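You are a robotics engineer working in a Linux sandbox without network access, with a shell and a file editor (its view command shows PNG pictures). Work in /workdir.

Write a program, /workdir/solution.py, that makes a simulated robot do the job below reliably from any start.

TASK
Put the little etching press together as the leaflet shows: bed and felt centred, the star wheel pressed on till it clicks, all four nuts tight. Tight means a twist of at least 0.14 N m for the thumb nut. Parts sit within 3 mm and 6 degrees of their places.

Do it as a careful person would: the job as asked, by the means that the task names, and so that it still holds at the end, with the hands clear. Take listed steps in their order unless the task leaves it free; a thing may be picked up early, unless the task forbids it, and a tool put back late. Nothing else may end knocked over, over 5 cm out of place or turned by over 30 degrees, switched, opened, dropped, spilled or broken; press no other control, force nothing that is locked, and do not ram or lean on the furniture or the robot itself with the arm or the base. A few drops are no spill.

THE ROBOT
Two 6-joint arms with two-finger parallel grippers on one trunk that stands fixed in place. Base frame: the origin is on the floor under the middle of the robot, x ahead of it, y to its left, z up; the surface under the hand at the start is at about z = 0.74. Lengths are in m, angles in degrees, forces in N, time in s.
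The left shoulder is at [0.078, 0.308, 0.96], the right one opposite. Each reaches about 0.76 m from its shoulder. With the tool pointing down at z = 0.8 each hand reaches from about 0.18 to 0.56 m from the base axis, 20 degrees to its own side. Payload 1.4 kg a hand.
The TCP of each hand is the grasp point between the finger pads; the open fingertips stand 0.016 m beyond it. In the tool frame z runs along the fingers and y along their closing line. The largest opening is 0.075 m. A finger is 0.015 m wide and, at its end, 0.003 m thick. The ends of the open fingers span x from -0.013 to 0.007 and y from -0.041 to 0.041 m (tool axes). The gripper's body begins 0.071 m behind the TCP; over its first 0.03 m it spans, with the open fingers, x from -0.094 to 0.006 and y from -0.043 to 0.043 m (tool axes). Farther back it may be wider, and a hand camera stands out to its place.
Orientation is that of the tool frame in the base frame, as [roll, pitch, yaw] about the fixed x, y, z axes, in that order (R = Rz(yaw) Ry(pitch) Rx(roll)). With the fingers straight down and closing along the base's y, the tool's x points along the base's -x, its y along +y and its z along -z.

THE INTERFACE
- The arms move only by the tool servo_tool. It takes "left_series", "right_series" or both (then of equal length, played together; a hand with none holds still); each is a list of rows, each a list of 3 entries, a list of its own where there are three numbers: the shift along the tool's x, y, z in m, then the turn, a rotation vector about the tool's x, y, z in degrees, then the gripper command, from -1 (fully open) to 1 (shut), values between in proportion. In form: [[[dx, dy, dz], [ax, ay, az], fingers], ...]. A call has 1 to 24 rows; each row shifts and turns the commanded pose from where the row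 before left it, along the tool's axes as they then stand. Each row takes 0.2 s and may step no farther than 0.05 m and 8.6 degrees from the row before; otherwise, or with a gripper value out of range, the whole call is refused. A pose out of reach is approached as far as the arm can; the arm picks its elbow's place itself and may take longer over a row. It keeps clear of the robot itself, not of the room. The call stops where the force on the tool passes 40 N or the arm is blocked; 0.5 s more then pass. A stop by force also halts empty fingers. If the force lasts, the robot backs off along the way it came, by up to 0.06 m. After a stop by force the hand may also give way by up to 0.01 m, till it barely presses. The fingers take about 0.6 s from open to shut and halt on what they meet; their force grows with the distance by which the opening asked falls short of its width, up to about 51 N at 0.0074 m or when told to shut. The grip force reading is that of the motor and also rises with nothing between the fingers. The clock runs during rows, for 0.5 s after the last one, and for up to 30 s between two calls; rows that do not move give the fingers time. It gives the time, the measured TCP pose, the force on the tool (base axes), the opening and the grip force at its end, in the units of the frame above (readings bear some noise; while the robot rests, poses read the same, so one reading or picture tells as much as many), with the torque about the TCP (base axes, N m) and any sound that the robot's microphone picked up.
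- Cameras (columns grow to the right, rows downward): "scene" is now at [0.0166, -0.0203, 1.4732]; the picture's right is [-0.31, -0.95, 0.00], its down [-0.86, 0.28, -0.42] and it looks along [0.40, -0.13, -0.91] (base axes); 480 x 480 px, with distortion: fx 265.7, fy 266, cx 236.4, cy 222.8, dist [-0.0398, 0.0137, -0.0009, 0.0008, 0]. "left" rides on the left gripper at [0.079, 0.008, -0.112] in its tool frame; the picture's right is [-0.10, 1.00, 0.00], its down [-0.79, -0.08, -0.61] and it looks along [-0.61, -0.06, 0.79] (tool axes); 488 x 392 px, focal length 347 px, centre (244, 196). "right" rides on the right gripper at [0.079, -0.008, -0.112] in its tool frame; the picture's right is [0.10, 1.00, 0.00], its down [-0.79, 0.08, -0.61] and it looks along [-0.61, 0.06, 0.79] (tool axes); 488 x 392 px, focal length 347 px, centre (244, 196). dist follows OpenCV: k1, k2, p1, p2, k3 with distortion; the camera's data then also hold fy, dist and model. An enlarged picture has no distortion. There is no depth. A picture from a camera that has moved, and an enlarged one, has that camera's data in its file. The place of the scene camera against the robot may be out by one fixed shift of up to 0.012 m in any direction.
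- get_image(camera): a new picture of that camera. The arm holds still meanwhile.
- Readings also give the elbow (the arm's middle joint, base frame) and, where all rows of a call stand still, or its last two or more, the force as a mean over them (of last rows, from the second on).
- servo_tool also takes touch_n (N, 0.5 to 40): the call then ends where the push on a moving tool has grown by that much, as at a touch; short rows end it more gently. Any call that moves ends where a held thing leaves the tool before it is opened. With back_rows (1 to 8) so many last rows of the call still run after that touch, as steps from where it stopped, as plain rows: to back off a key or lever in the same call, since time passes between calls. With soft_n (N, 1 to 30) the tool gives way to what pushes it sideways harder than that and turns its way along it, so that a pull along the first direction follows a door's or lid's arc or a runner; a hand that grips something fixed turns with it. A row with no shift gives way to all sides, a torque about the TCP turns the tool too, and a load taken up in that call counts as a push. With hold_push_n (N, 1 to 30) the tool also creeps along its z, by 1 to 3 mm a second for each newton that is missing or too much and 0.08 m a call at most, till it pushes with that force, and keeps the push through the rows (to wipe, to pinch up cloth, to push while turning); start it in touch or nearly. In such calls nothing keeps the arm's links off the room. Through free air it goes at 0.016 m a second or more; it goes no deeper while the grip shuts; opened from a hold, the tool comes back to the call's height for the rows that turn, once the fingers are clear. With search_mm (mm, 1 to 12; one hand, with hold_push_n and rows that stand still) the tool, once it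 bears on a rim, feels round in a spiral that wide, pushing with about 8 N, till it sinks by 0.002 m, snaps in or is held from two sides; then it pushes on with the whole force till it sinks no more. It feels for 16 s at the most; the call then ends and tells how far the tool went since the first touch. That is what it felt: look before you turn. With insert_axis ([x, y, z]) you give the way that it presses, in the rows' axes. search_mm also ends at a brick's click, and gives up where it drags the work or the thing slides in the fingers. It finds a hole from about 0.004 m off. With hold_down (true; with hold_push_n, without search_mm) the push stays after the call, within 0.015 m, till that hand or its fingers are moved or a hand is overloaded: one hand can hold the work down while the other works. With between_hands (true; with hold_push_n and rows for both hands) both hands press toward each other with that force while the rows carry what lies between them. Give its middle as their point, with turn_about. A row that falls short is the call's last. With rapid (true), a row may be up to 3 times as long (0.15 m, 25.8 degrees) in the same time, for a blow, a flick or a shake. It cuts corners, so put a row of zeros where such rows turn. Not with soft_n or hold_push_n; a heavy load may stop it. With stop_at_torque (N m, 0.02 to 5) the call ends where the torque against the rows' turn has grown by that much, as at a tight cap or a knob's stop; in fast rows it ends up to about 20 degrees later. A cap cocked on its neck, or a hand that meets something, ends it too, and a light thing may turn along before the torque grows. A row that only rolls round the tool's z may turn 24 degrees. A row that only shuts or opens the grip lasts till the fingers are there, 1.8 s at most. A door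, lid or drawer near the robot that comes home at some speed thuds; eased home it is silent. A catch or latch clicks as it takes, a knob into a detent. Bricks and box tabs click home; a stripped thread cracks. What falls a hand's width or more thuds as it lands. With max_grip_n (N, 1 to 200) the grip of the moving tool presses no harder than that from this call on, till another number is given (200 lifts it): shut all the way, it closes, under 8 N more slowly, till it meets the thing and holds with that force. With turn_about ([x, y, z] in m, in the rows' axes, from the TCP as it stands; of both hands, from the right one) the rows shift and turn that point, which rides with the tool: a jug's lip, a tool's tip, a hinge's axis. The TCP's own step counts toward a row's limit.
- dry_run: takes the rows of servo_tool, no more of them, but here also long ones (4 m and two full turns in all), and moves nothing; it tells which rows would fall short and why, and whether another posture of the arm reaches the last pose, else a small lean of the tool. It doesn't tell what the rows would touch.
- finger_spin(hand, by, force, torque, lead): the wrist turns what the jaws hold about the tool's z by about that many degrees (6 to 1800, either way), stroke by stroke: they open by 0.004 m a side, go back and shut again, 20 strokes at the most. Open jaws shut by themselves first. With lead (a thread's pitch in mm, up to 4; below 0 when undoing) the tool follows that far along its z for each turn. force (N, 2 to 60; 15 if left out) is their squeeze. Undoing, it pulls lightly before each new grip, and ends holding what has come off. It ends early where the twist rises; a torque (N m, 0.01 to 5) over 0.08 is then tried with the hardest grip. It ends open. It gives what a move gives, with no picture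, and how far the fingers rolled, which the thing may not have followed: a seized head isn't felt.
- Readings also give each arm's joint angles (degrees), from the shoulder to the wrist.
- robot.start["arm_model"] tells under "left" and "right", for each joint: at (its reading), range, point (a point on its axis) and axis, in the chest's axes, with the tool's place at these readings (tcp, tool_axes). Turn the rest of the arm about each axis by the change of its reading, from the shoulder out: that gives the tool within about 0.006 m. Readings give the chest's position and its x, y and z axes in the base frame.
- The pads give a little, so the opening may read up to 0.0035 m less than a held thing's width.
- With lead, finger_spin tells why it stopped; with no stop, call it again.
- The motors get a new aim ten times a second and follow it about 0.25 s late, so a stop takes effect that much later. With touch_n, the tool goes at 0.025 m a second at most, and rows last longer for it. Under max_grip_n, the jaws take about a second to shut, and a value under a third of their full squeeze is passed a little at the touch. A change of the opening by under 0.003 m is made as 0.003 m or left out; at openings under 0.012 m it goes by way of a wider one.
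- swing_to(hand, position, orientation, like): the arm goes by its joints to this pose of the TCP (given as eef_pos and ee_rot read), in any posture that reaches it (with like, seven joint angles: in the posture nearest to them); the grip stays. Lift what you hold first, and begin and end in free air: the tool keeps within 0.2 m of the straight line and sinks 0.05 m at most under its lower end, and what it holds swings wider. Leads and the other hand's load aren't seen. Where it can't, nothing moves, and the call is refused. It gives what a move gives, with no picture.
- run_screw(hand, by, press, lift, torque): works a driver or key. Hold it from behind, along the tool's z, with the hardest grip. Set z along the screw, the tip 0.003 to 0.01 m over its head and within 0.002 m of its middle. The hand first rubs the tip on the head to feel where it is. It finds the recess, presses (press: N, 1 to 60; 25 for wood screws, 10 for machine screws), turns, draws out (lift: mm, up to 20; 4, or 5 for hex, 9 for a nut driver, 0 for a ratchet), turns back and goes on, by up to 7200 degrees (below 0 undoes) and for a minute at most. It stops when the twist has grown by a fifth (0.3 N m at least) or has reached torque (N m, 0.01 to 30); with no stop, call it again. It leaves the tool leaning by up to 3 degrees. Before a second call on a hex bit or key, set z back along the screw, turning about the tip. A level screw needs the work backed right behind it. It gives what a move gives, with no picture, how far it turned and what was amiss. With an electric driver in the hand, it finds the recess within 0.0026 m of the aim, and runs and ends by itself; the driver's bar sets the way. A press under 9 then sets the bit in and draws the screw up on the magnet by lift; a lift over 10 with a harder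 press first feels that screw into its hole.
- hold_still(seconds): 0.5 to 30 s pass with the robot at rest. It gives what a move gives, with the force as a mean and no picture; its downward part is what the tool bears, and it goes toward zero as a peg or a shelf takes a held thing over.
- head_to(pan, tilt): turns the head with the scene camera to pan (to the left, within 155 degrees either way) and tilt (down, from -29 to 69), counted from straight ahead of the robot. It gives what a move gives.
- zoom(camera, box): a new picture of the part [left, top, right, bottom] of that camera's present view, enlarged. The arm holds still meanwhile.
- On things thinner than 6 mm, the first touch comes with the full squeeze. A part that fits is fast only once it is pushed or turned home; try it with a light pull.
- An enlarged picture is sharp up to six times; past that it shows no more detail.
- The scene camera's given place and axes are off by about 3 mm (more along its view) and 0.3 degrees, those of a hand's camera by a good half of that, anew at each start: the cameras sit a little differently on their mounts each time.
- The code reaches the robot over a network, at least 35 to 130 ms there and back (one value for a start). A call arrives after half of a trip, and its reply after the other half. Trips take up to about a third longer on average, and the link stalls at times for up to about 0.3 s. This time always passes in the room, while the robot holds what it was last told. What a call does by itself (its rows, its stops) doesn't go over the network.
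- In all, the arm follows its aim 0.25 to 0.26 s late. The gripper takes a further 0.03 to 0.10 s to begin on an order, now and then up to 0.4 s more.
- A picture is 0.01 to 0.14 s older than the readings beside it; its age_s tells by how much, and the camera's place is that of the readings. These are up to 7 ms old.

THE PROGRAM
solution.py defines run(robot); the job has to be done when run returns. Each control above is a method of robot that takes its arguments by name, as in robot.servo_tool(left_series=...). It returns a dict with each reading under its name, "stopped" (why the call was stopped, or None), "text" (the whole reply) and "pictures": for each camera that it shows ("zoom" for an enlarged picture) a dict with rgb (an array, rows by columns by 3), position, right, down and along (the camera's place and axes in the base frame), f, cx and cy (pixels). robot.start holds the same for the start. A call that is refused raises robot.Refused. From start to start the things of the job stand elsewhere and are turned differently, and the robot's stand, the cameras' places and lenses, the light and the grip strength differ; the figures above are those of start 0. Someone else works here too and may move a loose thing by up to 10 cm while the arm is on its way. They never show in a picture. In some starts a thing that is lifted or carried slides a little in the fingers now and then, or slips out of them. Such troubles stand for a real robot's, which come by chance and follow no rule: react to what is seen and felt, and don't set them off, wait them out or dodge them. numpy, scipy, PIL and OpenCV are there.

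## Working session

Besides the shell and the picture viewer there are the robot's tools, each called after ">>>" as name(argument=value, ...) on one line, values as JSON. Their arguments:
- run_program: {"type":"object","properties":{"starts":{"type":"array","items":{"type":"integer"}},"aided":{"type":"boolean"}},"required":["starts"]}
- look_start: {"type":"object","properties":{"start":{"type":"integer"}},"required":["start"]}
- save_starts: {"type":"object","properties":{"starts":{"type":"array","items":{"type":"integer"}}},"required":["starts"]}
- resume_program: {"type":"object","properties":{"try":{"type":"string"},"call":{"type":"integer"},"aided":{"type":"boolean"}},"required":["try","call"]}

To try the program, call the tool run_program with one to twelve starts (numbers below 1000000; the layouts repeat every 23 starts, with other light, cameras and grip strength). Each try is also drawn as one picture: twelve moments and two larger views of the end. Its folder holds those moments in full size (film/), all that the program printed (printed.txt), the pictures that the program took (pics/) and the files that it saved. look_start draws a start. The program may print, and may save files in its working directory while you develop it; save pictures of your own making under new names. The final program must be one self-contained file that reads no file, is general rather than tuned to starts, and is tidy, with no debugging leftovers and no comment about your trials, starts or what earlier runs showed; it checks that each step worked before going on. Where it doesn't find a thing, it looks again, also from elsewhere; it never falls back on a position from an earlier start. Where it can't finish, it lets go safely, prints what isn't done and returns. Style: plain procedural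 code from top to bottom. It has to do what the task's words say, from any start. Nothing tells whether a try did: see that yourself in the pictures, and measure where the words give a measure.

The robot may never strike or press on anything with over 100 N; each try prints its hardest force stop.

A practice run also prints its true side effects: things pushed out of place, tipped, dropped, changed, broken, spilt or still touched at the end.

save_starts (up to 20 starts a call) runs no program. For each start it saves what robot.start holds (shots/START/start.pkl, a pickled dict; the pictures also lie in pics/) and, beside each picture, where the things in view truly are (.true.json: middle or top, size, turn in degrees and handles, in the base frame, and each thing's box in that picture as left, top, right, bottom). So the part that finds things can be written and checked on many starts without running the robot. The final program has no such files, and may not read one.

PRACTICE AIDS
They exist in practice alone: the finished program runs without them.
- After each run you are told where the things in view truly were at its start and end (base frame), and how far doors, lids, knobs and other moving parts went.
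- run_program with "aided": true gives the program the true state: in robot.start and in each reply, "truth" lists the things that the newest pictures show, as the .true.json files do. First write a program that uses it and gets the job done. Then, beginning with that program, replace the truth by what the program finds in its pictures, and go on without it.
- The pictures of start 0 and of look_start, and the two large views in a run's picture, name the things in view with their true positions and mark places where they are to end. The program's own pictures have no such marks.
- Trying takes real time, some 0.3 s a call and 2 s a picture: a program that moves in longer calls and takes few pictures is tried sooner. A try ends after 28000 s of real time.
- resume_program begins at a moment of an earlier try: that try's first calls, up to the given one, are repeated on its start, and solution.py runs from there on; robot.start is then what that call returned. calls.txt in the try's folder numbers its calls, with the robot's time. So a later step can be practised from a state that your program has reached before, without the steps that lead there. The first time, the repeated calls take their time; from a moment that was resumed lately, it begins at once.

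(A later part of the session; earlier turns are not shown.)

```bash
cd /workdir; cat dev/aid.py dev/x_go.py dev/ck.py dev/t29.py; cat src/87* src/88* src/90*
```

```text
import pickle,time,os,sys
np.set_printoptions(precision=2,suppress=True,linewidth=200)
NAMES={'press base':'base','side cheek':'cheek','guide roller':'guide','long drive roller':'drive','star wheel':'wheel','press bed':'bed','press felt':'felt','black top roller':'top','pressure block':'block','bridge bar':'bridge','thumb nut':'nut'}
def draw(view,shape,T,things=(),k=1.0,img=None,col=(255,0,255)):
    if img is None: img=cv2.resize(view.rgb,None,fx=k,fy=k,interpolation=cv2.INTER_CUBIC)
    for u,v in edge_samples(shape,T,view,where(view.camera),things).uv*k-0.5: cv2.circle(img,(int(u*16),int(v*16)),8,col,-1,cv2.LINE_AA,4)
    return img
def sheet(ims,f,cols=2):
    h=max(i.shape[0] for i in ims);w=max(i.shape[1] for i in ims);M=np.zeros((h*((len(ims)+cols-1)//cols),w*cols,3),np.uint8)
    for k,i in enumerate(ims): M[k//cols*h:k//cols*h+i.shape[0],k%cols*w:k%cols*w+i.shape[1]]=i
    cv2.imwrite(f,M[...,::-1])

# ---- development logging
world.shots=[];world.calls=0
def log(*a):
    print(f"[{world.calls} t{world.now:.0f}]",*a,flush=True)
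world.now=0;world.truth={}
class Spy:
    def __init__(s,r): s.r=r;s.start=r.start;s.Refused=r.Refused
    def __getattr__(s,n):
        def f(**k):
            if world.calls>3300: print('CAP');sys.stdout.flush();raise SystemExit
            r=getattr(s.r,n)(**k);world.calls+=1;world.now=r.get('time',world.now)
            for t in r.get('truth') or []: world.truth[t['name'],t.get('id',tuple(np.round(t['centre'],2)))]=t
            if r.get('truth'): world.newest=r['truth']
            if r.get('stopped'): log('  STOP',n,r['stopped'].split('; the commanded')[0].replace('the force on the tool changed by as much as was asked','touch'))
            keys=('right joints allow','left joints allow','time:','left_','right_','chest','head pan','stopped')
            extra=[l for l in r['text'].split('\n') if l.strip() and not l.startswith(keys)]
            if n!='zoom' and extra: log('  TEXT',n,' | '.join(extra)[:400])
            return r
        return f
def snap(view,name,parts=None,k=None):
    img=None;k=k or 1.0
    img=cv2.resize(view.rgb,None,fx=k,fy=k,interpolation=cv2.INTER_CUBIC)
    for p in parts or [p for p in world.parts if p.found]:
        if (apply(inverse(where(view.camera))@where(p),p.shape.corners)[:,2]>20).all(): draw(view,p.shape,where(p),screens(p,view),k,img)
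    cv2.putText(img,name,(4,16),0,.55,(255,255,0),2)
    cv2.imwrite(f'v_{world.calls:04d}_{name.replace(" ","_")}.jpg',img[...,::-1],[1,88])
def off_truth(p):
    c=spot(where(p),(p.shape.low+p.shape.high)/2);ts=[t for t in getattr(world,'newest',[]) if NAMES.get(t['name'])==p.kind]
    if not ts: return ''
    return min((c-np.array(t['centre'])*1000 for t in ts),key=norm).round(1)
if 'sight' in globals() and __name__!='off' and 'lib' not in sys.modules:
    _sight=sight
    def sight(part,view,*a,**k):
        before=where(part);ok=_sight(part,view,*a,**k);f=part.last
        log('   see',view.camera.name,part.kind,ok,f'{f.score:.2f} n{f.amount:.0f}',f's{f.surprise:.1f} {f.step.round(1)}' if f.score else '',off_truth(part))
        return ok
    _look=look
    def look(camera,parts,*a,**k):
        r=_look(camera,parts,*a,**k);snap(world.view,camera.name+' '+parts[-1].kind,parts);return r
    _slide=slide
    def slide(arm,goal,*a,**k):
        r=_slide(arm,goal,*a,**k);log('   slide',arm.name,'miss',between(arm.tool,goal).round(1),'F',arm.force);return r

class Pk(pickle.Pickler):
    def persistent_id(s,o):
        if o is Record: return 'R'
        if isinstance(o,Spy): return 'robot'
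        if o is getattr(world,'view',0) or o is getattr(world,'overview',0): return 'none'
        for k,v in SHAPES.items():
            if o is v: return k
    def reducer_override(s,o):
        if isinstance(o,Record): return (Record,(),o.__dict__)
        return NotImplemented
class Up(pickle.Unpickler):
    def persistent_load(s,k): return Record if k=='R' else None if k in('robot','none') else SHAPES[k]
def save(name=''):
    with open(f'ck_{world.calls:04d}.pkl','wb') as f: Pk(f).dump(world.__dict__)
    log('checkpoint',name)
def restore(robot):
    if not os.path.exists('/workdir/dev/resume.txt') or robot.start['time']==0: return False
    t,n=open('/workdir/dev/resume.txt').read().split()
    world.__dict__.update(Up(open(f'/workdir/runs/{t}/ck_{int(n):04d}.pkl','rb')).load());world.robot=Spy(robot);world.calls0=world.calls
    for p in world.parts: p.dead_ends=[]
    log('restored',robot.start['time']);return True
def traced(name,show=None):
    f=globals()[name]
    def g(*a,**k):
        t0=time.process_time();r=f(*a,**k)
        log(name,show(r,*a,**k) if show else r,f'cpu{time.process_time()-t0:.0f}' if time.process_time()-t0>3 else '');return r
    globals()[name]=g
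def P6(T): return between(np.eye(4),T).round(0)
if 'sight' in globals() and __name__!='off' and 'lib' not in sys.modules:
    traced('better_stances',lambda r,*k:f'{[P6(T)[[0,1,5]] for T in r[:2]]}')
    traced('grip',lambda r,p,c:f'{p.kind} {c.arm.name} {r} cost {c.cost:.1f} open {c.arm.opening:.1f} hold {P6(c.hold)} lean {angle_between(c.arm.tool[:3,2],-Z):.0f}')
    traced('lower',lambda r,a,p,*k:f'{r} drop {p.drop} miss {seat_miss(a.load,p.seat).round(1)}')
    traced('enter',lambda r,a,p,s,side:f'{r} side {side} miss {seat_miss(a.load,p.seat).round(1)}');traced('creep',lambda r,a,s:f'{r} {between(a.tool,s[-1]).round(1)} F {a.force}');traced('follow_load',lambda r,p,v,l:f'{p.kind} {P6(p.T)}')
    traced('line_up',lambda r,a,s,*h:f'miss {seat_miss(a.load,s).round(1)}')
    traced('together',lambda r,A,H,p,*k:f'n {len(p)} {r} '+str([(between(a.tool,p[-1]@h).round(1),a.force) for a,h in zip(A,H)]))
    traced('haul',lambda r,c,p:f'miss {between(where(world.base),p[-1]).round(1)}')
    traced('put_down',lambda r,a,T:f'{P6(T)}')
    traced('release',lambda r,a,p:f'{p.number} '+str([(q.kind,seat_miss(q,SEATS[q.kind][q.number]).round(1)) for q in mounted() if q is world.latest]));traced('follow_base',lambda r,v,*a:f'{r} {P6(world.base.T)}')
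    _lg=let_go
    def let_go(a,*k): world.latest=a.load;_lg(a,*k)
    traced('draw_nearer',lambda r,p,*k:f'{r} {p.kind} {P6(where(p))}');traced('set_aside',lambda r,p,*k:f'{r} {p.kind} {P6(where(p))}');traced('register',lambda r,p,v,f:f'{p.kind} q{f.quality:.2f} {P6(where(p))}');traced('push_in',lambda r,a,*k,**kk:f'{r and r[:60]} {k} F {a.force} T {a.torque} miss {seat_miss(a.load,world.seat_now).round(1)}')
    traced('measure',lambda r,p,s,c:(setattr(world,'seat_now',s),f'{r} {p.kind} miss {seat_miss(p,s).round(1)} in hand {P6(p.T) if is_arm(p.on) else ""}')[1])
    traced('arrive',lambda r,a,g,u:f'{between(a.tool,g).round(1)}');traced('hold_down',lambda r,a,s:f'{r} F {a.force}')
    _nr=note_reply;world.wrench=[]
    def note_reply(reply):
        r=_nr(reply)
        world.wrench.append((world.calls,bool(reply['stopped']),[(solve(a,a.aim),a.read.copy(),a.force,a.torque) for a in world.arms]))
        return r
import traceback,resource
_adv=advance
def advance(kind):
    if os.path.exists('/workdir/dev/until.txt') and kind in open('/workdir/dev/until.txt').read().split():
        log('UNTIL');sys.stdout.flush();raise SystemExit
    _adv(kind);save(kind)
_screw=screw
def screw(n,d):
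    log('screw',n,d);_screw(n,d);save('screw')
_fh=free_hands
def free_hands():
    save('trouble?');_fh()
_T=Trouble.__init__
def _init(s,*a):
    _T(s,*a)
    if 'look from' not in a[0]: log('TROUBLE',*a,[f.name for f in traceback.extract_stack()[-5:-1]])
Trouble.__init__=_init
_attempt=attempt
def attempt(step,*a,**k):
    def f(*a):
        try: step(*a)
        except Trouble: raise
        except Exception: log('EXCEPTION');traceback.print_exc(limit=-4,file=sys.stdout);raise
    return _attempt(f,*a,**k)
_gr=get_ready
def get_ready():
    if getattr(world,'calls0',0): return
    _gr();log(world.red,[spot(b.T) for b in world.boards],[p.kind for p in missing()]);save()
_wake,_lp,_pb=wake,list_parts,place_base
def wake(robot):
    if not restore(robot): _wake(Spy(robot));_lp()
def list_parts(): pass
def place_base():
    if not mounted(): _pb()
_run=run
def run(robot):
    _run(robot);save('end')
    log('END',[(q.kind,seat_miss(q,SEATS[q.kind][q.number]).round(1)[:3].tolist()) for q in mounted()])
    log(f'cpu {time.process_time():.0f} rss {resource.getrusage(0).ru_maxrss/1e3:.0f}')
from off import *
def ck(run,n):
    import glob
    d=glob.glob(f'/workdir/runs/{run}*')[0]
    world.__dict__.update(Up(open(f'{d}/ck_{int(n):04d}.pkl','rb')).load())
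    world.phantoms=[];world.hauls=0
    for a in world.arms: a.barred=getattr(a,'barred',[])
    for p in world.parts: p.doubtful=False;p.dead_ends=[];p.twists=getattr(p,'twists',[])
from ck import *
import glob,time
print(sorted(int(f[-8:-4]) for f in glob.glob('/workdir/runs/044_start29/ck_*'))[20:32])
ck('044_start29',1025)
nut=[p for p in loose_parts() if p.kind=='nut' and where(p)[2,2]<0][0]
B=where(world.base)
places=free_places(nut,shunned_by_base())
on=onward_costs(nut,places,B)
tilt=angle_between(places[:,:3,2],Z).round()
for t in np.unique(tilt): print(t,(tilt==t).sum(),np.sort(on[tilt==t])[:3])
pk=detour_picks(nut,places,on)
for t in np.unique(tilt): print(t,(tilt==t).sum(),np.sort(on[tilt==t])[:3])
for p in pk[:16]:
    plan=place_plan(p.arm,nut,p.square,p.width,places,on)
    print(p.arm.name,round(p.cost,1),round(p.own,1),angle_between((where(nut)@p.hold)[:3,2],-Z).round(),plan and (round(plan.cost,1),angle_between(plan.T[:3,2],Z).round()))
g=grasps('nut');print(len(g.costs),np.unique(g.depths,return_counts=True))
for arm in world.arms[:1]:
  T=where(nut)
  for t in (0,10,20,30,40,50,60):
    sel=np.abs(angle_between((T@g.poses)[:,:3,2],-Z)-t)<3
    pk=picks(arm,nut,T,np.where(sel,g.costs,np.inf))
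    print('lean',t,sel.sum(),[(round(p.cost,1),g.depths[p.index]) for p in pk[:2]])


# ---------------------------------------------------------------- the wheel and the nuts

NUT_WIDTH, NUT_OPENING, PITCH = 23.2, 32.0, 1.0

# The twists (N m) beyond the joints' own drag from which a nut counts as snug and as tight, and the most to give it.
SNUG, TIGHT, MOST_TWIST = 0.08, 0.2, 0.5


def next_brace(arm, aims):
    """The best pose, in the base's frame, to hold the press down in, clear of the other hand's aims; or None.

    Each one that is used makes those like it dearer, for a brace is only asked for again if the last one did not do.
    """
    B, second = where(world.base), shapes_of(other(arm)) + [(gripper_shape(22), T) for T in aims]
    costs = brace_costs(arm, B) + crowding(inverse(B) @ other(arm).tool[None])[:, 0] / 2
    for used in world.braces:
        costs += 25 * np.exp(-(norm(between(used, braces().tools) * [1, 1, 1, 1.5, 1.5, 1]) / 70) ** 2)
    some = cheapest(costs, 120)
    tools = B @ braces().tools[some]
    shapes = [(gripper_shape(0), tools)] + limbs(arm, solve(arm, tools))[1:]
    room = np.min([clearance(shape, poses, second, 40) for shape, poses in shapes], axis=0)
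    for i in cheapest(np.where(room > 8, costs[some] + (40 - room) / 3, np.inf), 1):
        world.braces.append(braces().tools[some[i]])
        return world.braces[-1]


def hold_down(arm, brace):
    """Press the base onto the table with the shut fingers of an empty hand."""
    set_fingers(arm, 0, max_grip_n=15)
    travel(arm, lifted(where(world.base) @ brace, 40))
    look(arm.camera, [world.base] + parts_of('cheek'))
    for height in (25, 7):
        steer(arm, lifted(where(world.base) @ brace, height), 1.5)
    if norm(spot(arm.tool) - spot(lifted(where(world.base) @ brace, 7))) > 5:
        raise Trouble(f'the {arm.name} hand does not get onto the press')
    slide(arm, lifted(arm.tool, -10), 3, touch_n=8)
    if servo([(arm, [arm.aim] * 8)], hold_push_n=25, hold_down=True):
        raise Trouble(f'the {arm.name} hand cannot hold the press down')


def stand_back(arm):
    """Take a hand off the press and out of the way."""
    relax(arm)
    withdraw(arm)
    park(arm)


def press(arm, most):
    """Push the wheel along its shaft, harder and harder until it clicks, and ease off again.

    Each joint is given its share of the push, so that the soft wrist keeps its angles and the wheel stays straight.
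    """
    wrist, start, trim = STIFFNESS < 1, arm.read, np.zeros(6)
    for push in np.arange(6, most + 1, 4):
        trim += 0.8 * (start - arm.read)
        aim = np.where(wrist, start + trim, arm.read) + push * push_lead(arm, arm.read, where(world.base))
        poses = in_rows(arm, [forward(arm, aim)])
        stopped = servo([(arm, poses + poses[-1:] * 2)])
        log('press', push, stopped, 'F', arm.force, 'T', arm.torque, 'moved', (arm.read - start).round(1), 'lead', (aim - arm.read).round(1), between(forward(arm, start), forward(arm, arm.read)).round(1))
        if stopped or world.clicked or norm(spot(forward(arm, arm.read)) - spot(forward(arm, start))) > 25:
            break
    slack = np.where(wrist, start, arm.read - 0.3 * push * push_lead(arm, arm.read, where(world.base)))
    servo([(arm, in_rows(arm, forward(arm, np.linspace(solve(arm, arm.aim), slack, 10)[1:])))])


def press_home(arm, seat):
    """Press the wheel on until it clicks, with the other hand holding the base down if a light push does not do."""
    helper = other(arm)
    for most in [16] + [42] * 6:
        if world.clicked:
            return
        lead = push_lead(arm, arm.read, where(world.base))
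        aims = forward(arm, true_joints(arm) + np.array([[12], [24], [36]]) * lead)
        brace = next_brace(helper, aims) if most > 20 else None
        before = arm.tool
        if brace is None or attempt(hold_down, helper, brace, tries=1):
            press(arm, most)
        moved = between(before, arm.tool) * [1, 1, 0, 0, 0, 1]
        if brace is not None:
            attempt(stand_back, helper, tries=1)
        if norm(moved[:2]) > 9:
            world.base.T = flat(nudge(before, moved) @ inverse(before) @ world.base.T)
        loosen(world.base, six((2 + norm(moved[:2]) / 4, 0.01), (0.01, 1 + abs(moved[5]))))
        after_contact(arm, seat)


def press_again(wheel):
    """Take hold of the wheel on its shaft and press it home."""
    B, T = where(world.base), where(wheel)
    options = [pick for arm in world.arms for pick in picks(arm, wheel, T, grasps('wheel').costs, 100)]
    costs = np.array([pick.own + work_cost(pick.arm, 'wheel', B, inverse(B) @ T @ pick.hold[None])[0] for pick in options])
    for i in cheapest(costs, 1):
        if grip(wheel, options[i]):
            wheel.seated, seat = False, SEATS['wheel'][0] @ symmetries('wheel', True)
            seat = seat[(seat[:, :3, :3] * (inverse(B) @ T)[:3, :3]).sum((1, 2)).argmax()]
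            attempt(press_home, options[i].arm, seat, tries=1)
            release(options[i].arm, Record(seat=seat, number=0))


def round_rod(number, tool, angles):
    """The poses of a tool that turns a nut down its rod by these angles."""
    axis = where(world.base) @ SEATS['nut'][number]
    return axis @ shift(-PITCH / 360 * angles[:, None] * Z) @ turn(Z, -angles) @ inverse(axis) @ tool


def start_thread(arm, number):
    """Turn the nut in the hand onto its rod, and try with a light pull whether its thread has caught."""
    tools = round_rod(number, lifted(arm.tool, -1), np.arange(1, 21) * 7.5)
    free = np.minimum(leeway(arm, tools), leeway(arm, lifted(tools, 25))) > 3
    free &= room_along(arm, solve(arm, tools), 3, False) > 1
    follow(arm, tools[:max(np.r_[free, False].argmin(), 6)])
    relax(arm)
    before, aim = arm.tool, arm.aim
    slide(arm, lifted(before, 9), 3, touch_n=9)
    rise = spot(arm.tool, PINCH)[2] - spot(before, PINCH)[2]
    log('pull', round(rise, 1), arm.force, between(before, arm.tool).round(1))
    if rise < 4.5:
        servo([(arm, in_rows(arm, [aim]))])
    return rise < 4.5


def stroke_for(nut):
    """The best stroke on a nut: the arm, its tool's first pose in the base's frame and the angle."""
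    way, B, best = ways('nut', nut.number), where(world.base), Record(cost=np.inf)
    options = list(itertools.product(world.arms, (30, 60, 90, 120, 150)))
    costs = np.array([work_cost(arm, 'nut', B, way.tools, angle) + 500 / angle for arm, angle in options])
    costs += grasps('nut').costs[way.index] + way.costs / 2
    for k in np.argsort(costs.min(1)):
        arm, angle = options[k]
        for i in cheapest(costs[k], 150):
            if costs[k, i] < best.cost - 0.5:
                tools = B @ about_rod(way.tools[i], np.arange(0, angle + 1, 15))
                room = room_cost(tools, np.full(len(tools), NUT_WIDTH + 2), obstacles(arm, [nut]), [10 * Z]).max()
                best = min(best, Record(cost=costs[k, i] + room, arm=arm, tool=way.tools[i], angle=angle),
                           key=lambda stroke: stroke.cost)
    if best.cost == np.inf:
        raise Trouble('no way to turn a nut')
    return best


def nut_height(nut):
    return height_over(nut, SEATS['nut'][nut.number])


def at_nut(nut, stroke, angles=0.0):
    """The poses of the tool, so far into a stroke, at a nut as it is seen now."""
    return where(world.base) @ shift(spot(nut.T) - spot(SEATS['nut'][nut.number])) @ about_rod(stroke.tool, angles)


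def reach_nut(nut, stroke):
    """Bring the open fingers round a nut on its rod."""
    arm, seat = stroke.arm, SEATS['nut'][nut.number]
    use(arm)
    set_fingers(arm, NUT_OPENING)
    travel(arm, hover_above(arm, at_nut(nut, stroke), NUT_OPENING))
    if not measure(nut, seat, [arm.camera]):
        restart(nut, where(world.base) @ nudge(nut.T, seat_miss(nut, seat) * [1, 1, 0, 1, 1, 0]), six(1.5, (2, 10)), world.base)
        if not second_look(arm, nut, seat):
            unseat(nut)
            nut.found = False
            raise Trouble('a nut has gone from its rod')
        travel(arm, hover_above(arm, at_nut(nut, stroke), NUT_OPENING))
    steer(arm, lifted(at_nut(nut, stroke), 17), 1.5, 1)
    look(arm.camera, [nut])
    steer(arm, lifted(at_nut(nut, stroke), 14), 1.2)
    if feel_toward(arm, at_nut(nut, stroke), 3):
        raise Trouble('the fingers do not get round a nut')


def note_twist(nut, twist):
    """Take in the twist read after a turn; while the nut is still high on its rod, that is the joints' drag."""
    if nut_height(nut) > 5:
        nut.drags.append(twist)
    nut.twists = nut.twists[-9:] + [twist - np.clip(np.median(nut.drags or [0.09]), 0.03, 0.25)]
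    nut.tight = sum(twist > TIGHT for twist in nut.twists) > 1


def last_twist(nut):
    """The greatest of a nut's last twists, for the twist dips where the fingers ride over its corners."""
    return max(nut.twists[-3:], default=0)


def turn_nut(nut, stroke, level, squeeze):
    """Grip a nut and turn it, in smaller steps as its twist grows, till the stroke ends or it is far enough."""
    arm, turned = stroke.arm, 0
    steer(arm, at_nut(nut, stroke), 1.5, 1)
    if norm(between(arm.tool, at_nut(nut, stroke))[:3]) > 9:
        raise Trouble('the fingers have caught on a nut')
    start, lead = arm.tool, between(forward(arm, arm.read), arm.aim)
    arm.fingers = 1.0
    while turned < stroke.angle and not (turned and far_enough(nut, level)):
        step = 7 if last_twist(nut) > SNUG else 26 if nut_height(nut) < 4.2 else 150
        goal = turned + step if turned + step < stroke.angle - 4 else stroke.angle
        tools = round_rod(nut.number, start, np.linspace(turned, goal, int((goal - turned) / 7.6) + 2)[1:])
        stopped = follow(arm, tools, lead, max_grip_n=squeeze, stop_at_torque=MOST_TWIST)
        miss = between(tools[-1], arm.tool)
        log('stroke', nut.number, 'STOP' if stopped else '-', goal, arm.torque, arm.force, f'open {arm.opening:.1f}', miss.round(1), f'h {nut_height(nut):.2f}')
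        if arm.opening < NUT_WIDTH - 4 or norm(miss[:3]) > 8 and not stopped or stopped and 'torque' not in stopped:
            set_fingers(arm, NUT_OPENING)
            raise Trouble('a stroke on a nut went astray')
        note_twist(nut, MOST_TWIST if stopped else arm.torque[2])
        turned = goal - max(miss[5], 0) * bool(stopped)
        if stopped:
            break
    nut.T = nudge(nut.T, -turned * np.r_[PITCH / 360 * Z, Z])
    loosen(nut, six((0.1, 0.3), (0.3, 8)))
    return turned


def far_enough(nut, level):
    """Whether a nut is down to a level (mm over its seat) or snug; with no level, whether it is tight."""
    if level is None:
        return nut.tight
    return nut_height(nut) < level or nut_height(nut) < 5 and last_twist(nut) > SNUG


def screw(number, level):
    """Turn the nut on a rod, stroke by stroke, down to a level or (None) tight."""
    mount('nut')
    nut = next(nut for nut in parts_of('nut') if nut.number == number)
    nut.tight, nut.twists = False, [last_twist(nut)]
    if far_enough(nut, level):
        return
    stroke = stroke_for(nut)
    arm = stroke.arm
    reach_nut(nut, stroke)
    for count in range(3000 // stroke.angle):
        slipping = count > 0 and np.median(nut.twists) > SNUG
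        turned = turn_nut(nut, stroke, level, 42 if slipping else 32)
        if far_enough(nut, level):
            break
        arm.fingers = fingers_for(NUT_OPENING)
        follow(arm, at_nut(nut, stroke, np.linspace(turned, 0, int(turned / 8) + 2)))
        if count % 2 == 0:
            look(arm.camera, [nut])
    relax(arm)
    set_fingers(arm, NUT_OPENING)
    withdraw(arm)
    if not far_enough(nut, level):
        raise Trouble('a nut turns without coming down')


# ---------------------------------------------------------------- the bed and the felt in the middle

# How far short of an end a finger is set down before it pushes.
SPARE = 5.0


def layers():
    return [part for kind in LAYERS for part in parts_of(kind) if part.seated]


def off_centre():
    """How far the bed and the felt are from the middle of the press, in the base's axes."""
    return np.array([spot(inverse(where(world.base)) @ where(part)) * [1, 1, 0] for part in layers()])


def watch_bed():
    """Look where the bed, which rolls at a touch, and the felt on it are now."""
    bed, felt = layers()
    loosen(bed, 1.3 * LAYER_PLAY)
    loosen(felt, 0.3 * LAYER_PLAY)
    for arm in world.arms:
        park(arm)
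    measure(bed, SEATS['bed'][0], [world.scene])
    any(second_look(arm, bed, SEATS['bed'][0]) for arm in world.arms[::1 if spot(where(bed))[1] > 0 else -1])
    log('centre', off_centre().round(1).tolist())


def best_push(part, move, raised_by):
    """The arm, and its tool's pose in the frame of the bed or the felt, with the back of a finger at the end to push."""
    half, best = part.shape.high, Record(cost=np.inf)
    aside, inward, roll = np.array(list(itertools.product(range(-50, 51, 10), range(-20, 26, 5), SIGNS))).T
    depth = dict(bed=6.0, felt=2.6)[part.kind] - raised_by
    tips = np.c_[half[0] + depth * np.tan((14 + inward).clip(0) * RAD), 0 * aside, half[2] - depth + 6 * np.abs(np.sin(aside * RAD))]
    turned = turn(Z, 180 * (move > 0)) @ shift(tips) @ turn(Y, -inward) @ turn(X, aside) @ pointing(90 * roll)
    for arm, opening in itertools.product(world.arms, (24, 46)):
        tools = turned @ shift(-np.c_[1 + 0 * roll, roll * (opening / 2 + 3), 16 + 0 * roll])
        costs = reach_cost(arm, where(part) @ tools, [25 * Z]) + (inward / dict(bed=15, felt=7)[part.kind]) ** 2
        costs[(inward < 0) & (part.kind == 'felt')] = np.inf
        some = cheapest(costs, 60)
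        things = obstacles(arm, layers())
        costs = costs[some] + room_cost(where(part) @ tools[some], np.full(len(some), opening + 2 * abs(move)), things, [20 * Z], 2)
        for i in cheapest(costs, 1):
            best = min(best, Record(cost=costs[i], arm=arm, tool=tools[some[i]], opening=opening), key=lambda push: push.cost)
    if best.cost == np.inf:
        raise Trouble(f'no way to push the {part.kind}')
    return best


def push_end(part, move, raised_by=0.0):
    """Move the bed or the felt along the press by so many mm: set a finger beside its end, and open the fingers."""
    push, way = best_push(part, move, raised_by), np.sign(move) * X
    arm, narrow, moving = push.arm, push.opening - 2 * SPARE, layers()[:1 + LAYERS.index(part.kind)]

    def look_at_end(share):
        for layer in moving:
            loosen(layer, share * LAYER_PLAY)
        ends = [apply(where(layer), layer.shape.corners[layer.shape.corners @ way < 0]) for layer in layers()]
        look(arm.camera, [world.base] + moving, np.concatenate(ends), 20)

    use(arm)
    set_fingers(arm, narrow, max_grip_n=15)
    travel(arm, hover_above(arm, where(part) @ push.tool, push.opening))
    look_at_end(0.1)
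    if not come_down(arm, lifted(where(part) @ push.tool, 22)):
        raise Trouble(f'the fingers do not get to the end of the {part.kind}')
    run_up = plan_run_up(arm, where(part) @ push.tool, Z)
    arrive(arm, lifted(where(part) @ push.tool, 10), run_up)
    look_at_end(0.3)
    goal = spot(part.T) @ way + abs(move)
    arrive(arm, lifted(where(part) @ push.tool, 5), run_up)
    for count in range(3):
        left = goal - spot(part.T) @ way
        log('push', part.kind, f'left {left:.1f} open {arm.opening:.1f}', between(arm.tool, where(part) @ push.tool).round(1), arm.force)
        if count and not 0.8 < left < abs(move) + 1:
            break
        arrive(arm, where(part) @ push.tool, run_up)
        stay(arm)
        reach = between(arm.tool, where(part) @ push.tool)[:3] @ where(part)[:3, :3] @ way + left + 0.6 * count - 0.4
        log('push reach', round(reach, 1), between(arm.tool, where(part) @ push.tool).round(1))
        for opening in (push.opening + 2 * reach - 3.5, push.opening + 2 * reach, narrow):
            set_fingers(arm, opening)
        part.T = shift(left * way) @ part.T
        look_at_end(0.5)
    withdraw(arm)


def centre_felt():
    """While the felt still lies free, push it to the middle of the bed."""
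    felt = layers()[1]
    for raised_by in (0, -0.8, 0.8):
        watch_bed()
        if abs(spot(felt.T)[0]) < 1.2:
            return
        push_end(felt, -spot(felt.T)[0].clip(-8, 8), raised_by)


def centre_bed(within):
    """Unless the bed and the felt are so near to the middle of the press, push the bed until they are."""
    moves = np.arange(-10, 10.1, 0.1)
    for _ in range(3):
        watch_bed()
        worst = norm(off_centre() + moves[:, None, None] * X).max(1)
        if norm(off_centre()).max() < max(within, worst.min() + 0.5):
            return
        push_end(layers()[0], moves[worst.argmin()])


# ---------------------------------------------------------------- the job

def free_hands():
    """Put down what the hands hold, and take them out of the way."""
    for arm in world.arms:
        if room_along(arm, true_joints(arm)[None])[0] < 12:
            withdraw(arm)
        if arm.load:
            stow(arm)
        park(arm)


def attempt(step, *arguments, tries=6):
    """Run a step, and after each trouble free the hands and run it again; False if it never gets through."""
    for count in range(tries):
        try:
            if count:
                free_hands()
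            step(*arguments)
            return True
        except Exception as trouble:
            print('Trouble:', trouble)
    return False


def set_down(arm):
    """Lower a load that finds no better place until it bears on something, and leave it there."""
    feel_toward(arm, lifted(arm.tool, TABLE - apply(where(arm.load), arm.load.shape.corners)[:, 2].min()), 4)
    let_go(arm, None)
    withdraw(arm)


def undone():
    """What is not done, in words."""
    left = [f'a {kind} is not in its place' for kind in SEATS if open_seats(kind)]
    left += ['the wheel has not clicked'] * (not world.clicked)
    left += [f'the {kind} is not in the middle' for kind, off in zip(LAYERS, off_centre()) if norm(off) > 3]
    return left + ['a nut is not tight' for nut in parts_of('nut') if not nut.tight]


def assemble():
    """Mount the parts in the leaflet's order; False if one does not get to its place."""
    for kind in SEATS:
        if not attempt(mount, kind):
            return False
        if kind == 'felt':
            attempt(centre_felt, tries=2)
    return True


def fasten():
    """Bring the nuts down in stages, so that the bridges stay level, and tighten each of them twice over."""
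    for level in (3.0, 1.7, 0.4, None, None):
        for number in range(len(RODS)):
            attempt(screw, number, level)
        if level and level > 1:
            attempt(centre_bed, 1.5, tries=2)
    attempt(watch_bed, tries=2)


def run(robot):
    wake(robot)
    list_parts()
    if attempt(get_ready, tries=3):
        attempt(place_base, tries=4)
        if assemble():
            fasten()
    if not attempt(free_hands, tries=3):
        for arm in world.arms:
            if arm.load:
                attempt(set_down, arm, tries=1)
    print('Not done: ' + '; '.join(undone()) if undone() else 'The press is put together.')
```

```bash
cd /workdir; sed -n 290,379p src/55*; cat src/72*; cat ed.py; sed -n 1,80p src/40*
```

```text
            take_up(lead, lead.poses, 8 if SHAPES[lead.kind].radius < 45 else 3)
    unclear = [lead for lead in found if lead.kind != 'base' and lead.rating > 0.25 and
               not any(rival.quality > 0.72 and rival.patch[2] is lead.patch[2] for rival in found)]
    for lead in unclear[:4]:
        if short_of(lead.kind, 0.64 if lead.kind in ('wheel', 'drive', 'top') else 0.72):
            take_up(lead, guesses(lead.kind, any_way(lead.kind), *lead.patch)[1], 12)


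def search(view, parts, least=0.58, in_front=False):
    """Find as many as possible of these parts in a view."""
    for colours in dict.fromkeys(LOOKS.values()):
        wanted = [part for part in parts if not part.found and LOOKS[part.kind] == colours]
        while wanted:
            found = leads(view, list({part.kind: None for part in wanted}), in_front)
            follow_up(found, wanted, view)
            for lead in sorted(found, key=lambda lead: -lead.quality):
                free = [part for part in wanted if part.kind == lead.kind and not part.found]
                if free and lead.quality > least and not any(
                        part.found and norm(spot(where(part)) - spot(lead.fit.T)) < 14 for part in wanted):
                    register(free[0], view, lead.fit)
            wanted = [part for part in wanted if not part.found] if any(part.found for part in wanted) else []


def mosaic(tiles, f=1200):
    """One view made of enlarged views from the same place, matched in brightness."""
    spans = np.array([[-tile.centre * f / tile.f, (tile.size - tile.centre) * f / tile.f] for tile in tiles])
    low = np.floor(spans[:, 0].min(0))
    rgb = np.zeros((*np.ceil(spans[:, 1].max(0) - low).astype(int)[::-1], 3), np.uint8)
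    for tile, (a, b) in zip(tiles, spans - low):
        i, j = np.ceil(a + 2).astype(int), np.floor(b - 2).astype(int)
        M = np.c_[np.eye(2) * f / tile.f, a - i + 0.5 * f / tile.f - 0.5]
        new = cv2.warpAffine(tile.rgb, M, tuple((j - i).tolist()), flags=cv2.INTER_CUBIC).astype(np.float32)
        old = rgb[i[1]:j[1], i[0]:j[0]]
        shared = (old.min(2) > 20) & (old.max(2) < 240) & (new.max(2) < 240)
        gain = np.median(old[shared] / np.maximum(new[shared], 1)) if shared.sum() > 200 else 1
        old[:] = (new * gain).clip(0, 255)
    return make_view(tiles[0].camera, rgb, f, -low)


def panorama(points):
    """A sharp view from the head of all the area that the points span."""
    camera = world.scene
    uv = plain_pixels(camera, points).clip(0, camera.size - 1)
    cells = np.unique(((uv - uv.min(0)) // 88).astype(int), axis=0) * 88 + uv.min(0)
    cells = cells[np.argsort(norm(cells + 44 - uv.mean(0)))]
    return mosaic([zoom(camera, corner - 4, corner + 92) for corner in cells])


def hull_on_plane(view, patch, height):
    contours = cv2.findContours(patch.astype(np.uint8), cv2.RETR_EXTERNAL, cv2.CHAIN_APPROX_SIMPLE)[0]
    corners = cv2.approxPolyDP(cv2.convexHull(np.concatenate(contours)), 1.5, True)[:, 0] + 0.5
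    return on_plane(view, corners, height)


def opened(mask, size):
    return cv2.morphologyEx(mask, cv2.MORPH_OPEN, np.ones((size, size), np.uint8))


def map_table(view):
    """Find the table's rim and the boards on it."""
    top = sum(patch for _, _, patch in blobs(opened(tinted(view, 'green'), 7), 30000))
    world.rim = hull_on_plane(view, top, TABLE)
    world.table = ConvexHull(world.rim[:, :2]).equations
    world.boards = []
    for _, _, patch in blobs(opened(tinted(view, 'wood'), 7), 20000):
        centre, sides, yaw = cv2.minAreaRect(hull_on_plane(view, patch, TABLE + BOARD)[:, :2].astype(np.float32))
        if inside_table(np.array(centre)) > min(sides) / 2 > 40:
            T, tries = shift([*centre, TABLE]) @ turn(Z, yaw), []
            for a, b in np.round(np.array(sides) / 10) * 5 + list(itertools.product((0, -5, 5), repeat=2)):
                shape = make_shape([box(-a, a, -b, b, 0, BOARD)], 4)
                found = fit(shape, T, np.diag(six((4, 1), (0.05, 1)) ** 2), view, screens(None, view))
                tries.append((found.score, Record(shape=shape, T=found.T if found.score > 0.35 else T, on=None)))
            board = max(tries, key=lambda pair: pair[0])[1]
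            board.T = shift([*spot(board.T)[:2], TABLE]) @ turn(Z, np.arctan2(board.T[1, 0], board.T[0, 0]) / RAD)
            world.boards.append(board)


def map_clutter(view, names, least):
    """Take all large things of these colours that stand on the table, and are no parts, as obstacles."""
    mask = unexplained(view, names) & cv2.erode(silhouette([world.rim], np.eye(4), view), np.ones((21, 21)))
    for shape, T, _ in screens(None, view)[-8:]:
        mask &= 1 - cv2.dilate(silhouette(shape.solids, T, view), np.ones((41, 41)))
    for board in world.boards:
        mask &= 1 - silhouette(board.shape.solids, where(board), view)
    for _, _, patch in blobs(opened(cv2.morphologyEx(mask, cv2.MORPH_CLOSE, np.ones((5, 5))), 11), 4000):
        rim = hull_on_plane(view, patch, TABLE)
        area = cv2.contourArea(rim[:, :2].astype(np.float32))
        if area > least and inside_table(rim).max() > 80:
            shape = make_shape([prism(rim[:, :2], TABLE, TABLE + min(0.004 * area, 280))], 50)
            world.fixtures.append(Record(shape=shape, T=np.eye(4), on=None, found=True, footprint=rim))


# ---------------------------------------------------------------- choosing where the base stands and where to put things down

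def stands_safely(poses, margin):
    return inside_table(apply(poses, np.array([[x, y, 0] for x in (98, -98) for y in (46, -46)]))).min(-1) > margin


def base_room(poses, things, wheel):
    """The clearance of the base at these poses, with its wheel if asked, from the things."""
    room = np.full(len(poses), 20.0)
    for shape, T in things:
        room = np.minimum(room, apart(FOOTPRINTS[wheel], poses, shape, T, 20))
    return room


def stances():
    """Poses for the base on the bare table: for each heading and side, the nearest that is safe and two behind it."""
    centre, fixed = spot(where(world.base)), [(body.shape, body.T) for body in world.boards + world.fixtures]
    found = []
    for yaw in range(0, 360, 15):
        for y in np.arange(-180, 181, 20) + centre[1].round(-1):
            row = shift([[x, y, TABLE + FEET] for x in range(260, 620, 6)]) @ turn(Z, yaw)
            found += list(row[stands_safely(row, 7)][:11:5])
    found = np.array(found)
    return found[base_room(found, fixed, False) > 8]


def stance_costs(kind, number, poses):
    """The cost of bringing a loose part of a kind to a seat, for each of these poses of the base."""
    options, way = grasps(kind), ways(kind, number)
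    best, every = np.full(len(poses), np.inf), np.arange(len(options.costs))
    lying_at = np.array([where(part) for part in parts_of(kind) if part.found and not part.seated])
    for arm in world.arms:
        takes = np.zeros(len(every))
        if len(lying_at):
            handy = grounded(SHAPES[kind], shift([420, 400 * arm.side, TABLE]) @ turn(Z, np.arange(0, 360, 30)))
            regrasp = dict(cheek=25, wheel=20, drive=16, top=14).get(kind, 8) + lying_costs(arm, kind, handy, every).min(0)
            # There is seldom room to pass a large part from one hand to the other.
            regrasp += (60 if SHAPES[kind].radius > 45 else 22) * any(arm.side * spot(lying_at)[:, 1] < 0)
            takes = np.minimum(lying_costs(arm, kind, lying_at, every), regrasp).mean(0)
        costs = way.costs + (options.costs + takes)[way.index]
        order = cheapest(costs, len(costs))
        some = order[np.unique((way.tools[order, :3, :3] * 3).round().reshape(-1, 9), axis=0, return_index=True)[1]]
        best = np.minimum(best, (costs[some] + work_cost(arm, kind, poses[:, None], way.tools[some])).min(1))
    if list(SEATS).index(kind) >= list(SEATS).index('wheel'):
        best[base_room(poses, [(body.shape, body.T) for body in world.boards + world.fixtures], True) < 6] = np.inf
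    return best.clip(max=200) + (45 - inside_table(spot(poses, spot(SEATS[kind][number]))).clip(max=45)) / 20


def mounted():
    return [part for part in world.parts if part.seated]


def open_seats(kind):
    return [number for number in range(len(SEATS[kind])) if number not in [part.number for part in parts_of(kind) if part.seated]]


@functools.cache
def handles():
    """The grasps on the posts of the bare base: their poses, widths, costs and corners (0 to 3)."""
    options, B = grasps('base'), shift((TABLE + FEET) * Z)
    steep = np.flatnonzero((options.poses[:, 2, 2] < -0.45) & (options.costs < 1))
    poses = (symmetries('base')[:, None] @ options.poses[steep]).reshape(-1, 4, 4)
    widths, costs = np.tile(options.widths[steep], 2), np.tile(options.costs[steep], 2)
    costs = costs + room_cost(B @ poses, widths, [(SHAPES['base'], B)], [15 * Z, 35 * Z, 70 * Z])
    good = costs < 8
    return Record(poses=poses[good], widths=widths[good], costs=costs[good], corners=(poses[good, :2, 3] > 0) @ [2, 1])


def yaw_of(T):
    return np.arctan2(T[..., 1, 0], T[..., 0, 0]) / RAD


def carry_costs(poses):
    """For each two of these poses of the base, the cost of carrying it between them by two opposite posts."""
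    options = handles()
    left, right = (reach_cost(arm, poses[:, None] @ options.poses, [25 * Z]) + options.costs for arm in world.arms)

    def at_both(costs):
        return np.array([np.maximum(costs, row).min(1, initial=np.inf) for row in costs])

    reach = np.min([at_both(left[:, options.corners == k]) + at_both(right[:, options.corners == 3 - k]) for k in range(4)], axis=0)
    turned = np.abs((yaw_of(poses)[:, None] - yaw_of(poses) + 180) % 360 - 180)
    return np.where(turned < 106, 14 + reach / 2 + turned / 40 + norm(spot(poses)[:, None] - spot(poses)) / 100, np.inf)


def job_costs(poses):
    """The cost of the whole job for each of these poses of the base."""
    return sum(stance_costs(kind, number, poses) for kind in SEATS for number in range(len(SEATS[kind])))


def better_stances(places, costs, gain):
    """Poses to carry the base to next, on its way to the best of the places; none unless that gains so much."""
    here = flat(where(world.base))[None]
    poses, costs = np.concatenate([here, places]), np.r_[job_costs(here), costs]
    hops = carry_costs(poses)
    hops[0], hops[:, 0] = hops[0].clip(max=45), np.inf
    to_go = (shortest_path(hops) + costs).min(1)
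    better = cheapest(hops[0] + to_go, 12)
    return poses[better[to_go[better] < to_go[0]]] if to_go[0] + gain < costs[0] else []


# The cost of a place from which no way leads straight to a seat.
NO_WAY = 70

# Small parts are turned upright in stages; let go with these tilts and spins, they still fall upright.
TILTS = dict(nut=[(28, 15)], block=[(15, 0), (12, 90)], bridge=[(46, 0)])


def fallen(part, poses):
    """The poses in which a part comes to rest when it is let go at these."""
    tilt = swing(poses[..., :3, 2] * np.sign(poses[..., 2:3, 2]), Z)
    tilt *= norm(tilt)[..., None] < 55
    return grounded(part.shape, nudge(poses, np.concatenate([0 * tilt, tilt], axis=-1)))


def free_places(part, shunned):
    """Poses in which a part can be put down on open, level ground, clear of the shunned shapes too."""
    things = [(body.shape, where(body)) for body in world.parts + world.fixtures if body is not part and body.found]
    things += shunned + world.racks
    spots = np.array(list(itertools.product(range(240, 600, 12), range(-620, 621, 12), [TABLE + BOARD + 3])), float)
    reach = np.min([norm((spots - SHOULDER * [1, side, 1])[:, :2]) for side in SIGNS], axis=0)
    spots = spots[(reach > 230) & (reach < 500) & (inside_table(spots) > 40)]
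    room = np.min([gap(shape, apply(inverse(T), spots), 90) for shape, T in things], axis=0)
    ways_to_lie = RESTS[part.kind] + TILTS[part.kind] if part.kind in TILTS else [(0, 0)]
    turns = np.concatenate([turn(Z, np.arange(0, 360, 30)) @ turn(X, tilt) @ turn(Z, spin) for tilt, spin in ways_to_lie])
    turns = turns @ shift(-(part.shape.low + part.shape.high) / 2)
    found, spacing = [], np.full(len(spots), np.inf)
    for i in np.argsort(-room.clip(max=70) - inside_table(spots).clip(max=70) / 3):
        if room[i] > 30 and spacing[i] > 40 and len(found) < 40:
            poses = grounded(part.shape, shift(spots[i]) @ turns)
            rim = apply(poses, part.shape.corners * 1.1 + 4 * np.sign(part.shape.corners))
            level = (np.ptp(ground(rim), axis=1) == 0) & (inside_table(rim).min(1) > 15)
            if level.any():
                poses = poses[level]
                found.append(poses[np.min([apart(part.shape, poses, shape, T, 20) for shape, T in things], axis=0) > 16])
                spacing = np.minimum(spacing, norm(spots - spots[i]))
    return np.concatenate(found + [np.zeros((0, 4, 4))])


def lying_costs(arm, kind, places, index, B=None):
    """The costs of reaching the grasps with these indices on a part at each of the places, past the press if it is at B."""
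    options, rows = grasps(kind), []
    holds = symmetries(kind)[:, None] @ options.poses[index]
    for some in np.array_split(places, len(places) * holds.size // 2000000 + 1):
        tools = some[:, None, None] @ holds
        steep = tools[..., 2, 2] < -0.25
        costs = np.full(steep.shape, np.inf)
        costs[steep] = ground_cost(tools[steep], np.broadcast_to(options.widths[index], steep.shape)[steep])
        costs[costs < np.inf] += reach_cost(arm, tools[costs < np.inf], [30 * Z])
        if B is not None:
            costs[costs < np.inf] += np.where(apart(gripper_shape(30), tools[costs < np.inf], FOOTPRINTS[1], B, 5) > 2, 0, np.inf)
        rows.append(costs.min(1))
    return np.concatenate(rows)


def onward_costs(part, places, B):
    """The cost of getting a part that is let go at each of the places to a seat, with the base at B."""
    lies = fallen(part, places)
    best = NO_WAY + angle_between(lies[:, :3, 2], Z) / 5 * (part.kind not in ROLLERS)
    for arm in world.arms:
        costs = seat_costs(arm, part.kind, open_seats(part.kind)[0], B)
        depths = grasps(part.kind).depths
        index = np.concatenate([cheapest(np.where(depths == depth, costs, np.inf), 12) for depth in np.unique(depths)])
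        if len(index):
            best = np.minimum(best, (costs[index] + lying_costs(arm, part.kind, lies, index, B)).min(1))
    for T in part.dead_ends:
        for i in np.flatnonzero(norm(spot(lies) - spot(T)) < 15):
            best[i] += 20 * alike(part.kind, lies[i], T, 15, 20)
    return best + 3 * (angle_between(lies[:, :3, 2], places[:, :3, 2]) > 5)


def place_plan(arm, part, hold, width, places, onward):
    """The best of the places to put down a part that is held so (with a cost); or None."""
    poses = (places[:, None] @ symmetries(part.kind)).reshape(-1, 4, 4)
    costs = np.repeat(onward, len(poses) // len(places)) + reach_cost(arm, poses @ hold, [30 * Z])
    tools = shift(2 * Z) @ poses @ hold
    near = cheapest(costs + ground_cost(tools, width), 60)
    total = costs[near] + room_cost(tools[near], np.full(len(near), width), obstacles(arm, [part]), [30 * Z])
    for i in cheapest(total, 1):
        return Record(T=poses[near[i]], cost=total[i])


def detour_picks(part, places, onward):
    """The ways to take a part to one of the places, the best first.

    Where the part would lie on its side or head, the onward cost is lowered to that of turning it further from there.
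    """
    options, T = grasps(part.kind), where(part)
    near = np.min([reach_cost(arm, (T @ symmetries(part.kind))[:, None] @ options.poses).min(0) for arm in world.arms], axis=0)
    index = cheapest(np.minimum(near, 30) + options.costs, 8000 // len(symmetries(part.kind)))
    index = np.unique([*index, *(pick.index for arm in world.arms for pick in picks(arm, part, T, options.costs, 40))])
    chance = world.dice.random(len(places))
    awkward = places[:, 2, 2] < 0.5
    some = [cheapest(np.where(awkward | (side * spot(places)[:, 1] < 0), np.inf, onward + 8 * chance), 130) for side in SIGNS]
    some = np.concatenate(some + [cheapest(np.where(awkward, chance, np.inf), 150)])
    tables = np.array([lying_costs(arm, part.kind, places[some], index) for arm in world.arms])
    for _ in range(3):
        after = (tables + onward[some, None]).min(1) + options.costs[index]
        further = 12 + (tables + after[:, None]).min((0, 2))
        onward[some] = np.where(awkward[some], np.minimum(onward[some], further), onward[some])
    costs = np.full((2, len(options.costs)), np.inf)
    costs[:, index] = after
    return sorted([pick for arm, row in zip(world.arms, costs) for pick in picks(arm, part, T, row)], key=lambda pick: pick.cost)
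import glob
def path(f): return glob.glob(f'/workdir/src/{f}*')[0] if f[0].isdigit() else f
def sub(f,a,b,n=1):
    f=path(f);s=open(f).read();assert s.count(a)>=1,(f,a);open(f,'w').write(s.replace(a,b) if n==0 else s.replace(a,b,n))
def cut(f,a,b,new):
    f=path(f);s=open(f).read();i=s.index(a);j=s.index(b,i) if b else len(s);open(f,'w').write(s[:i]+new+s[j:])


# ---------------------------------------------------------------- what is known, and how well

world = Record(robot=None, cov=np.zeros((0, 0)), bodies=[], parts=[], fixtures=[], boards=[], arms=[], scene=None,
               base=None, table=None, racks=[], bumps=[], phantoms=[], braces=[], hauls=0, clicked=False,
               dice=np.random.default_rng(0))

USUAL_LOAD = np.array([0, 9, 5, 0.4, 0, 0])
PLAY = np.array([0.17, 0.06, 0.04, 0.05, 0.1, 0.08])
WANDER = np.array([0.05, 0.07, 0.07, 0.1, 0.1, 0.1])


def claim(sigmas):
    """Add unknowns with these standard deviations to the filter and return their indices."""
    count = len(world.cov)
    world.cov = np.pad(world.cov, (0, len(sigmas)))
    world.cov[count:, count:] = np.diag(np.square(sigmas))
    return slice(count, count + len(sigmas))


def six(mm, degrees):
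    """Standard deviations of a pose; each argument is one number, or a pair for level and upright."""
    return np.concatenate([np.broadcast_to(v, 2)[[0, 0, 1]] for v in (mm, degrees)]).astype(float)


def add_body(T, sigmas, on=None, **more):
    """A rigid body with pose T in the frame of what it is on: an arm, another body or (None) the room."""
    body = Record(T=T, on=on, slot=claim(sigmas), **more)
    world.bodies.append(body)
    return body


def is_arm(thing):
    return hasattr(thing, 'side')


def error_terms(arm, u, play):
    """A joint is off by a constant, by its sag, by its play and by a wandering rest: the four factors."""
    return np.stack([1 + 0 * u, gravity_load(arm, u) - USUAL_LOAD, play + 0 * u, 1 + 0 * u], axis=-2)


def joint_error(arm, u, play=0):
    return (error_terms(arm, u, play) * arm.error).sum(-2)


def true_joints(arm):
    return arm.read + joint_error(arm, arm.read, arm.play)


def where(thing):
    """The pose of a body, or of an arm's tool, in the room."""
    if thing is None:
        return np.eye(4)
    return thing.tool if is_arm(thing) else where(thing.on) @ thing.T


def both(R):
    return np.kron(np.eye(2), R[:3, :3])


def lever(offset):
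    """How a point at an offset shifts and turns with a nudge."""
    L = np.eye(6)
    L[:3, 3:] = np.cross(np.eye(3), offset).T * RAD
    return L


def sway(thing, point):
    """How a point riding on a thing shifts and turns with each unknown of the filter."""
    J = np.zeros((6, len(world.cov)))
    if thing is None:
        return J
    if is_arm(thing):
        frames = links(thing, true_joints(thing))
        axes = [T[:3, :3] @ axis for T, axis in zip(frames, JOINT_AXES)]
        screws = np.array([np.r_[np.cross(a, point - spot(T)) * RAD, a] for T, a in zip(frames, axes)]).T
        J[:, thing.slot] = np.hstack([screws * term for term in error_terms(thing, thing.read, thing.play)])
        return J
    J[:, thing.slot] = lever(point - spot(where(thing))) @ both(where(thing.on))
```

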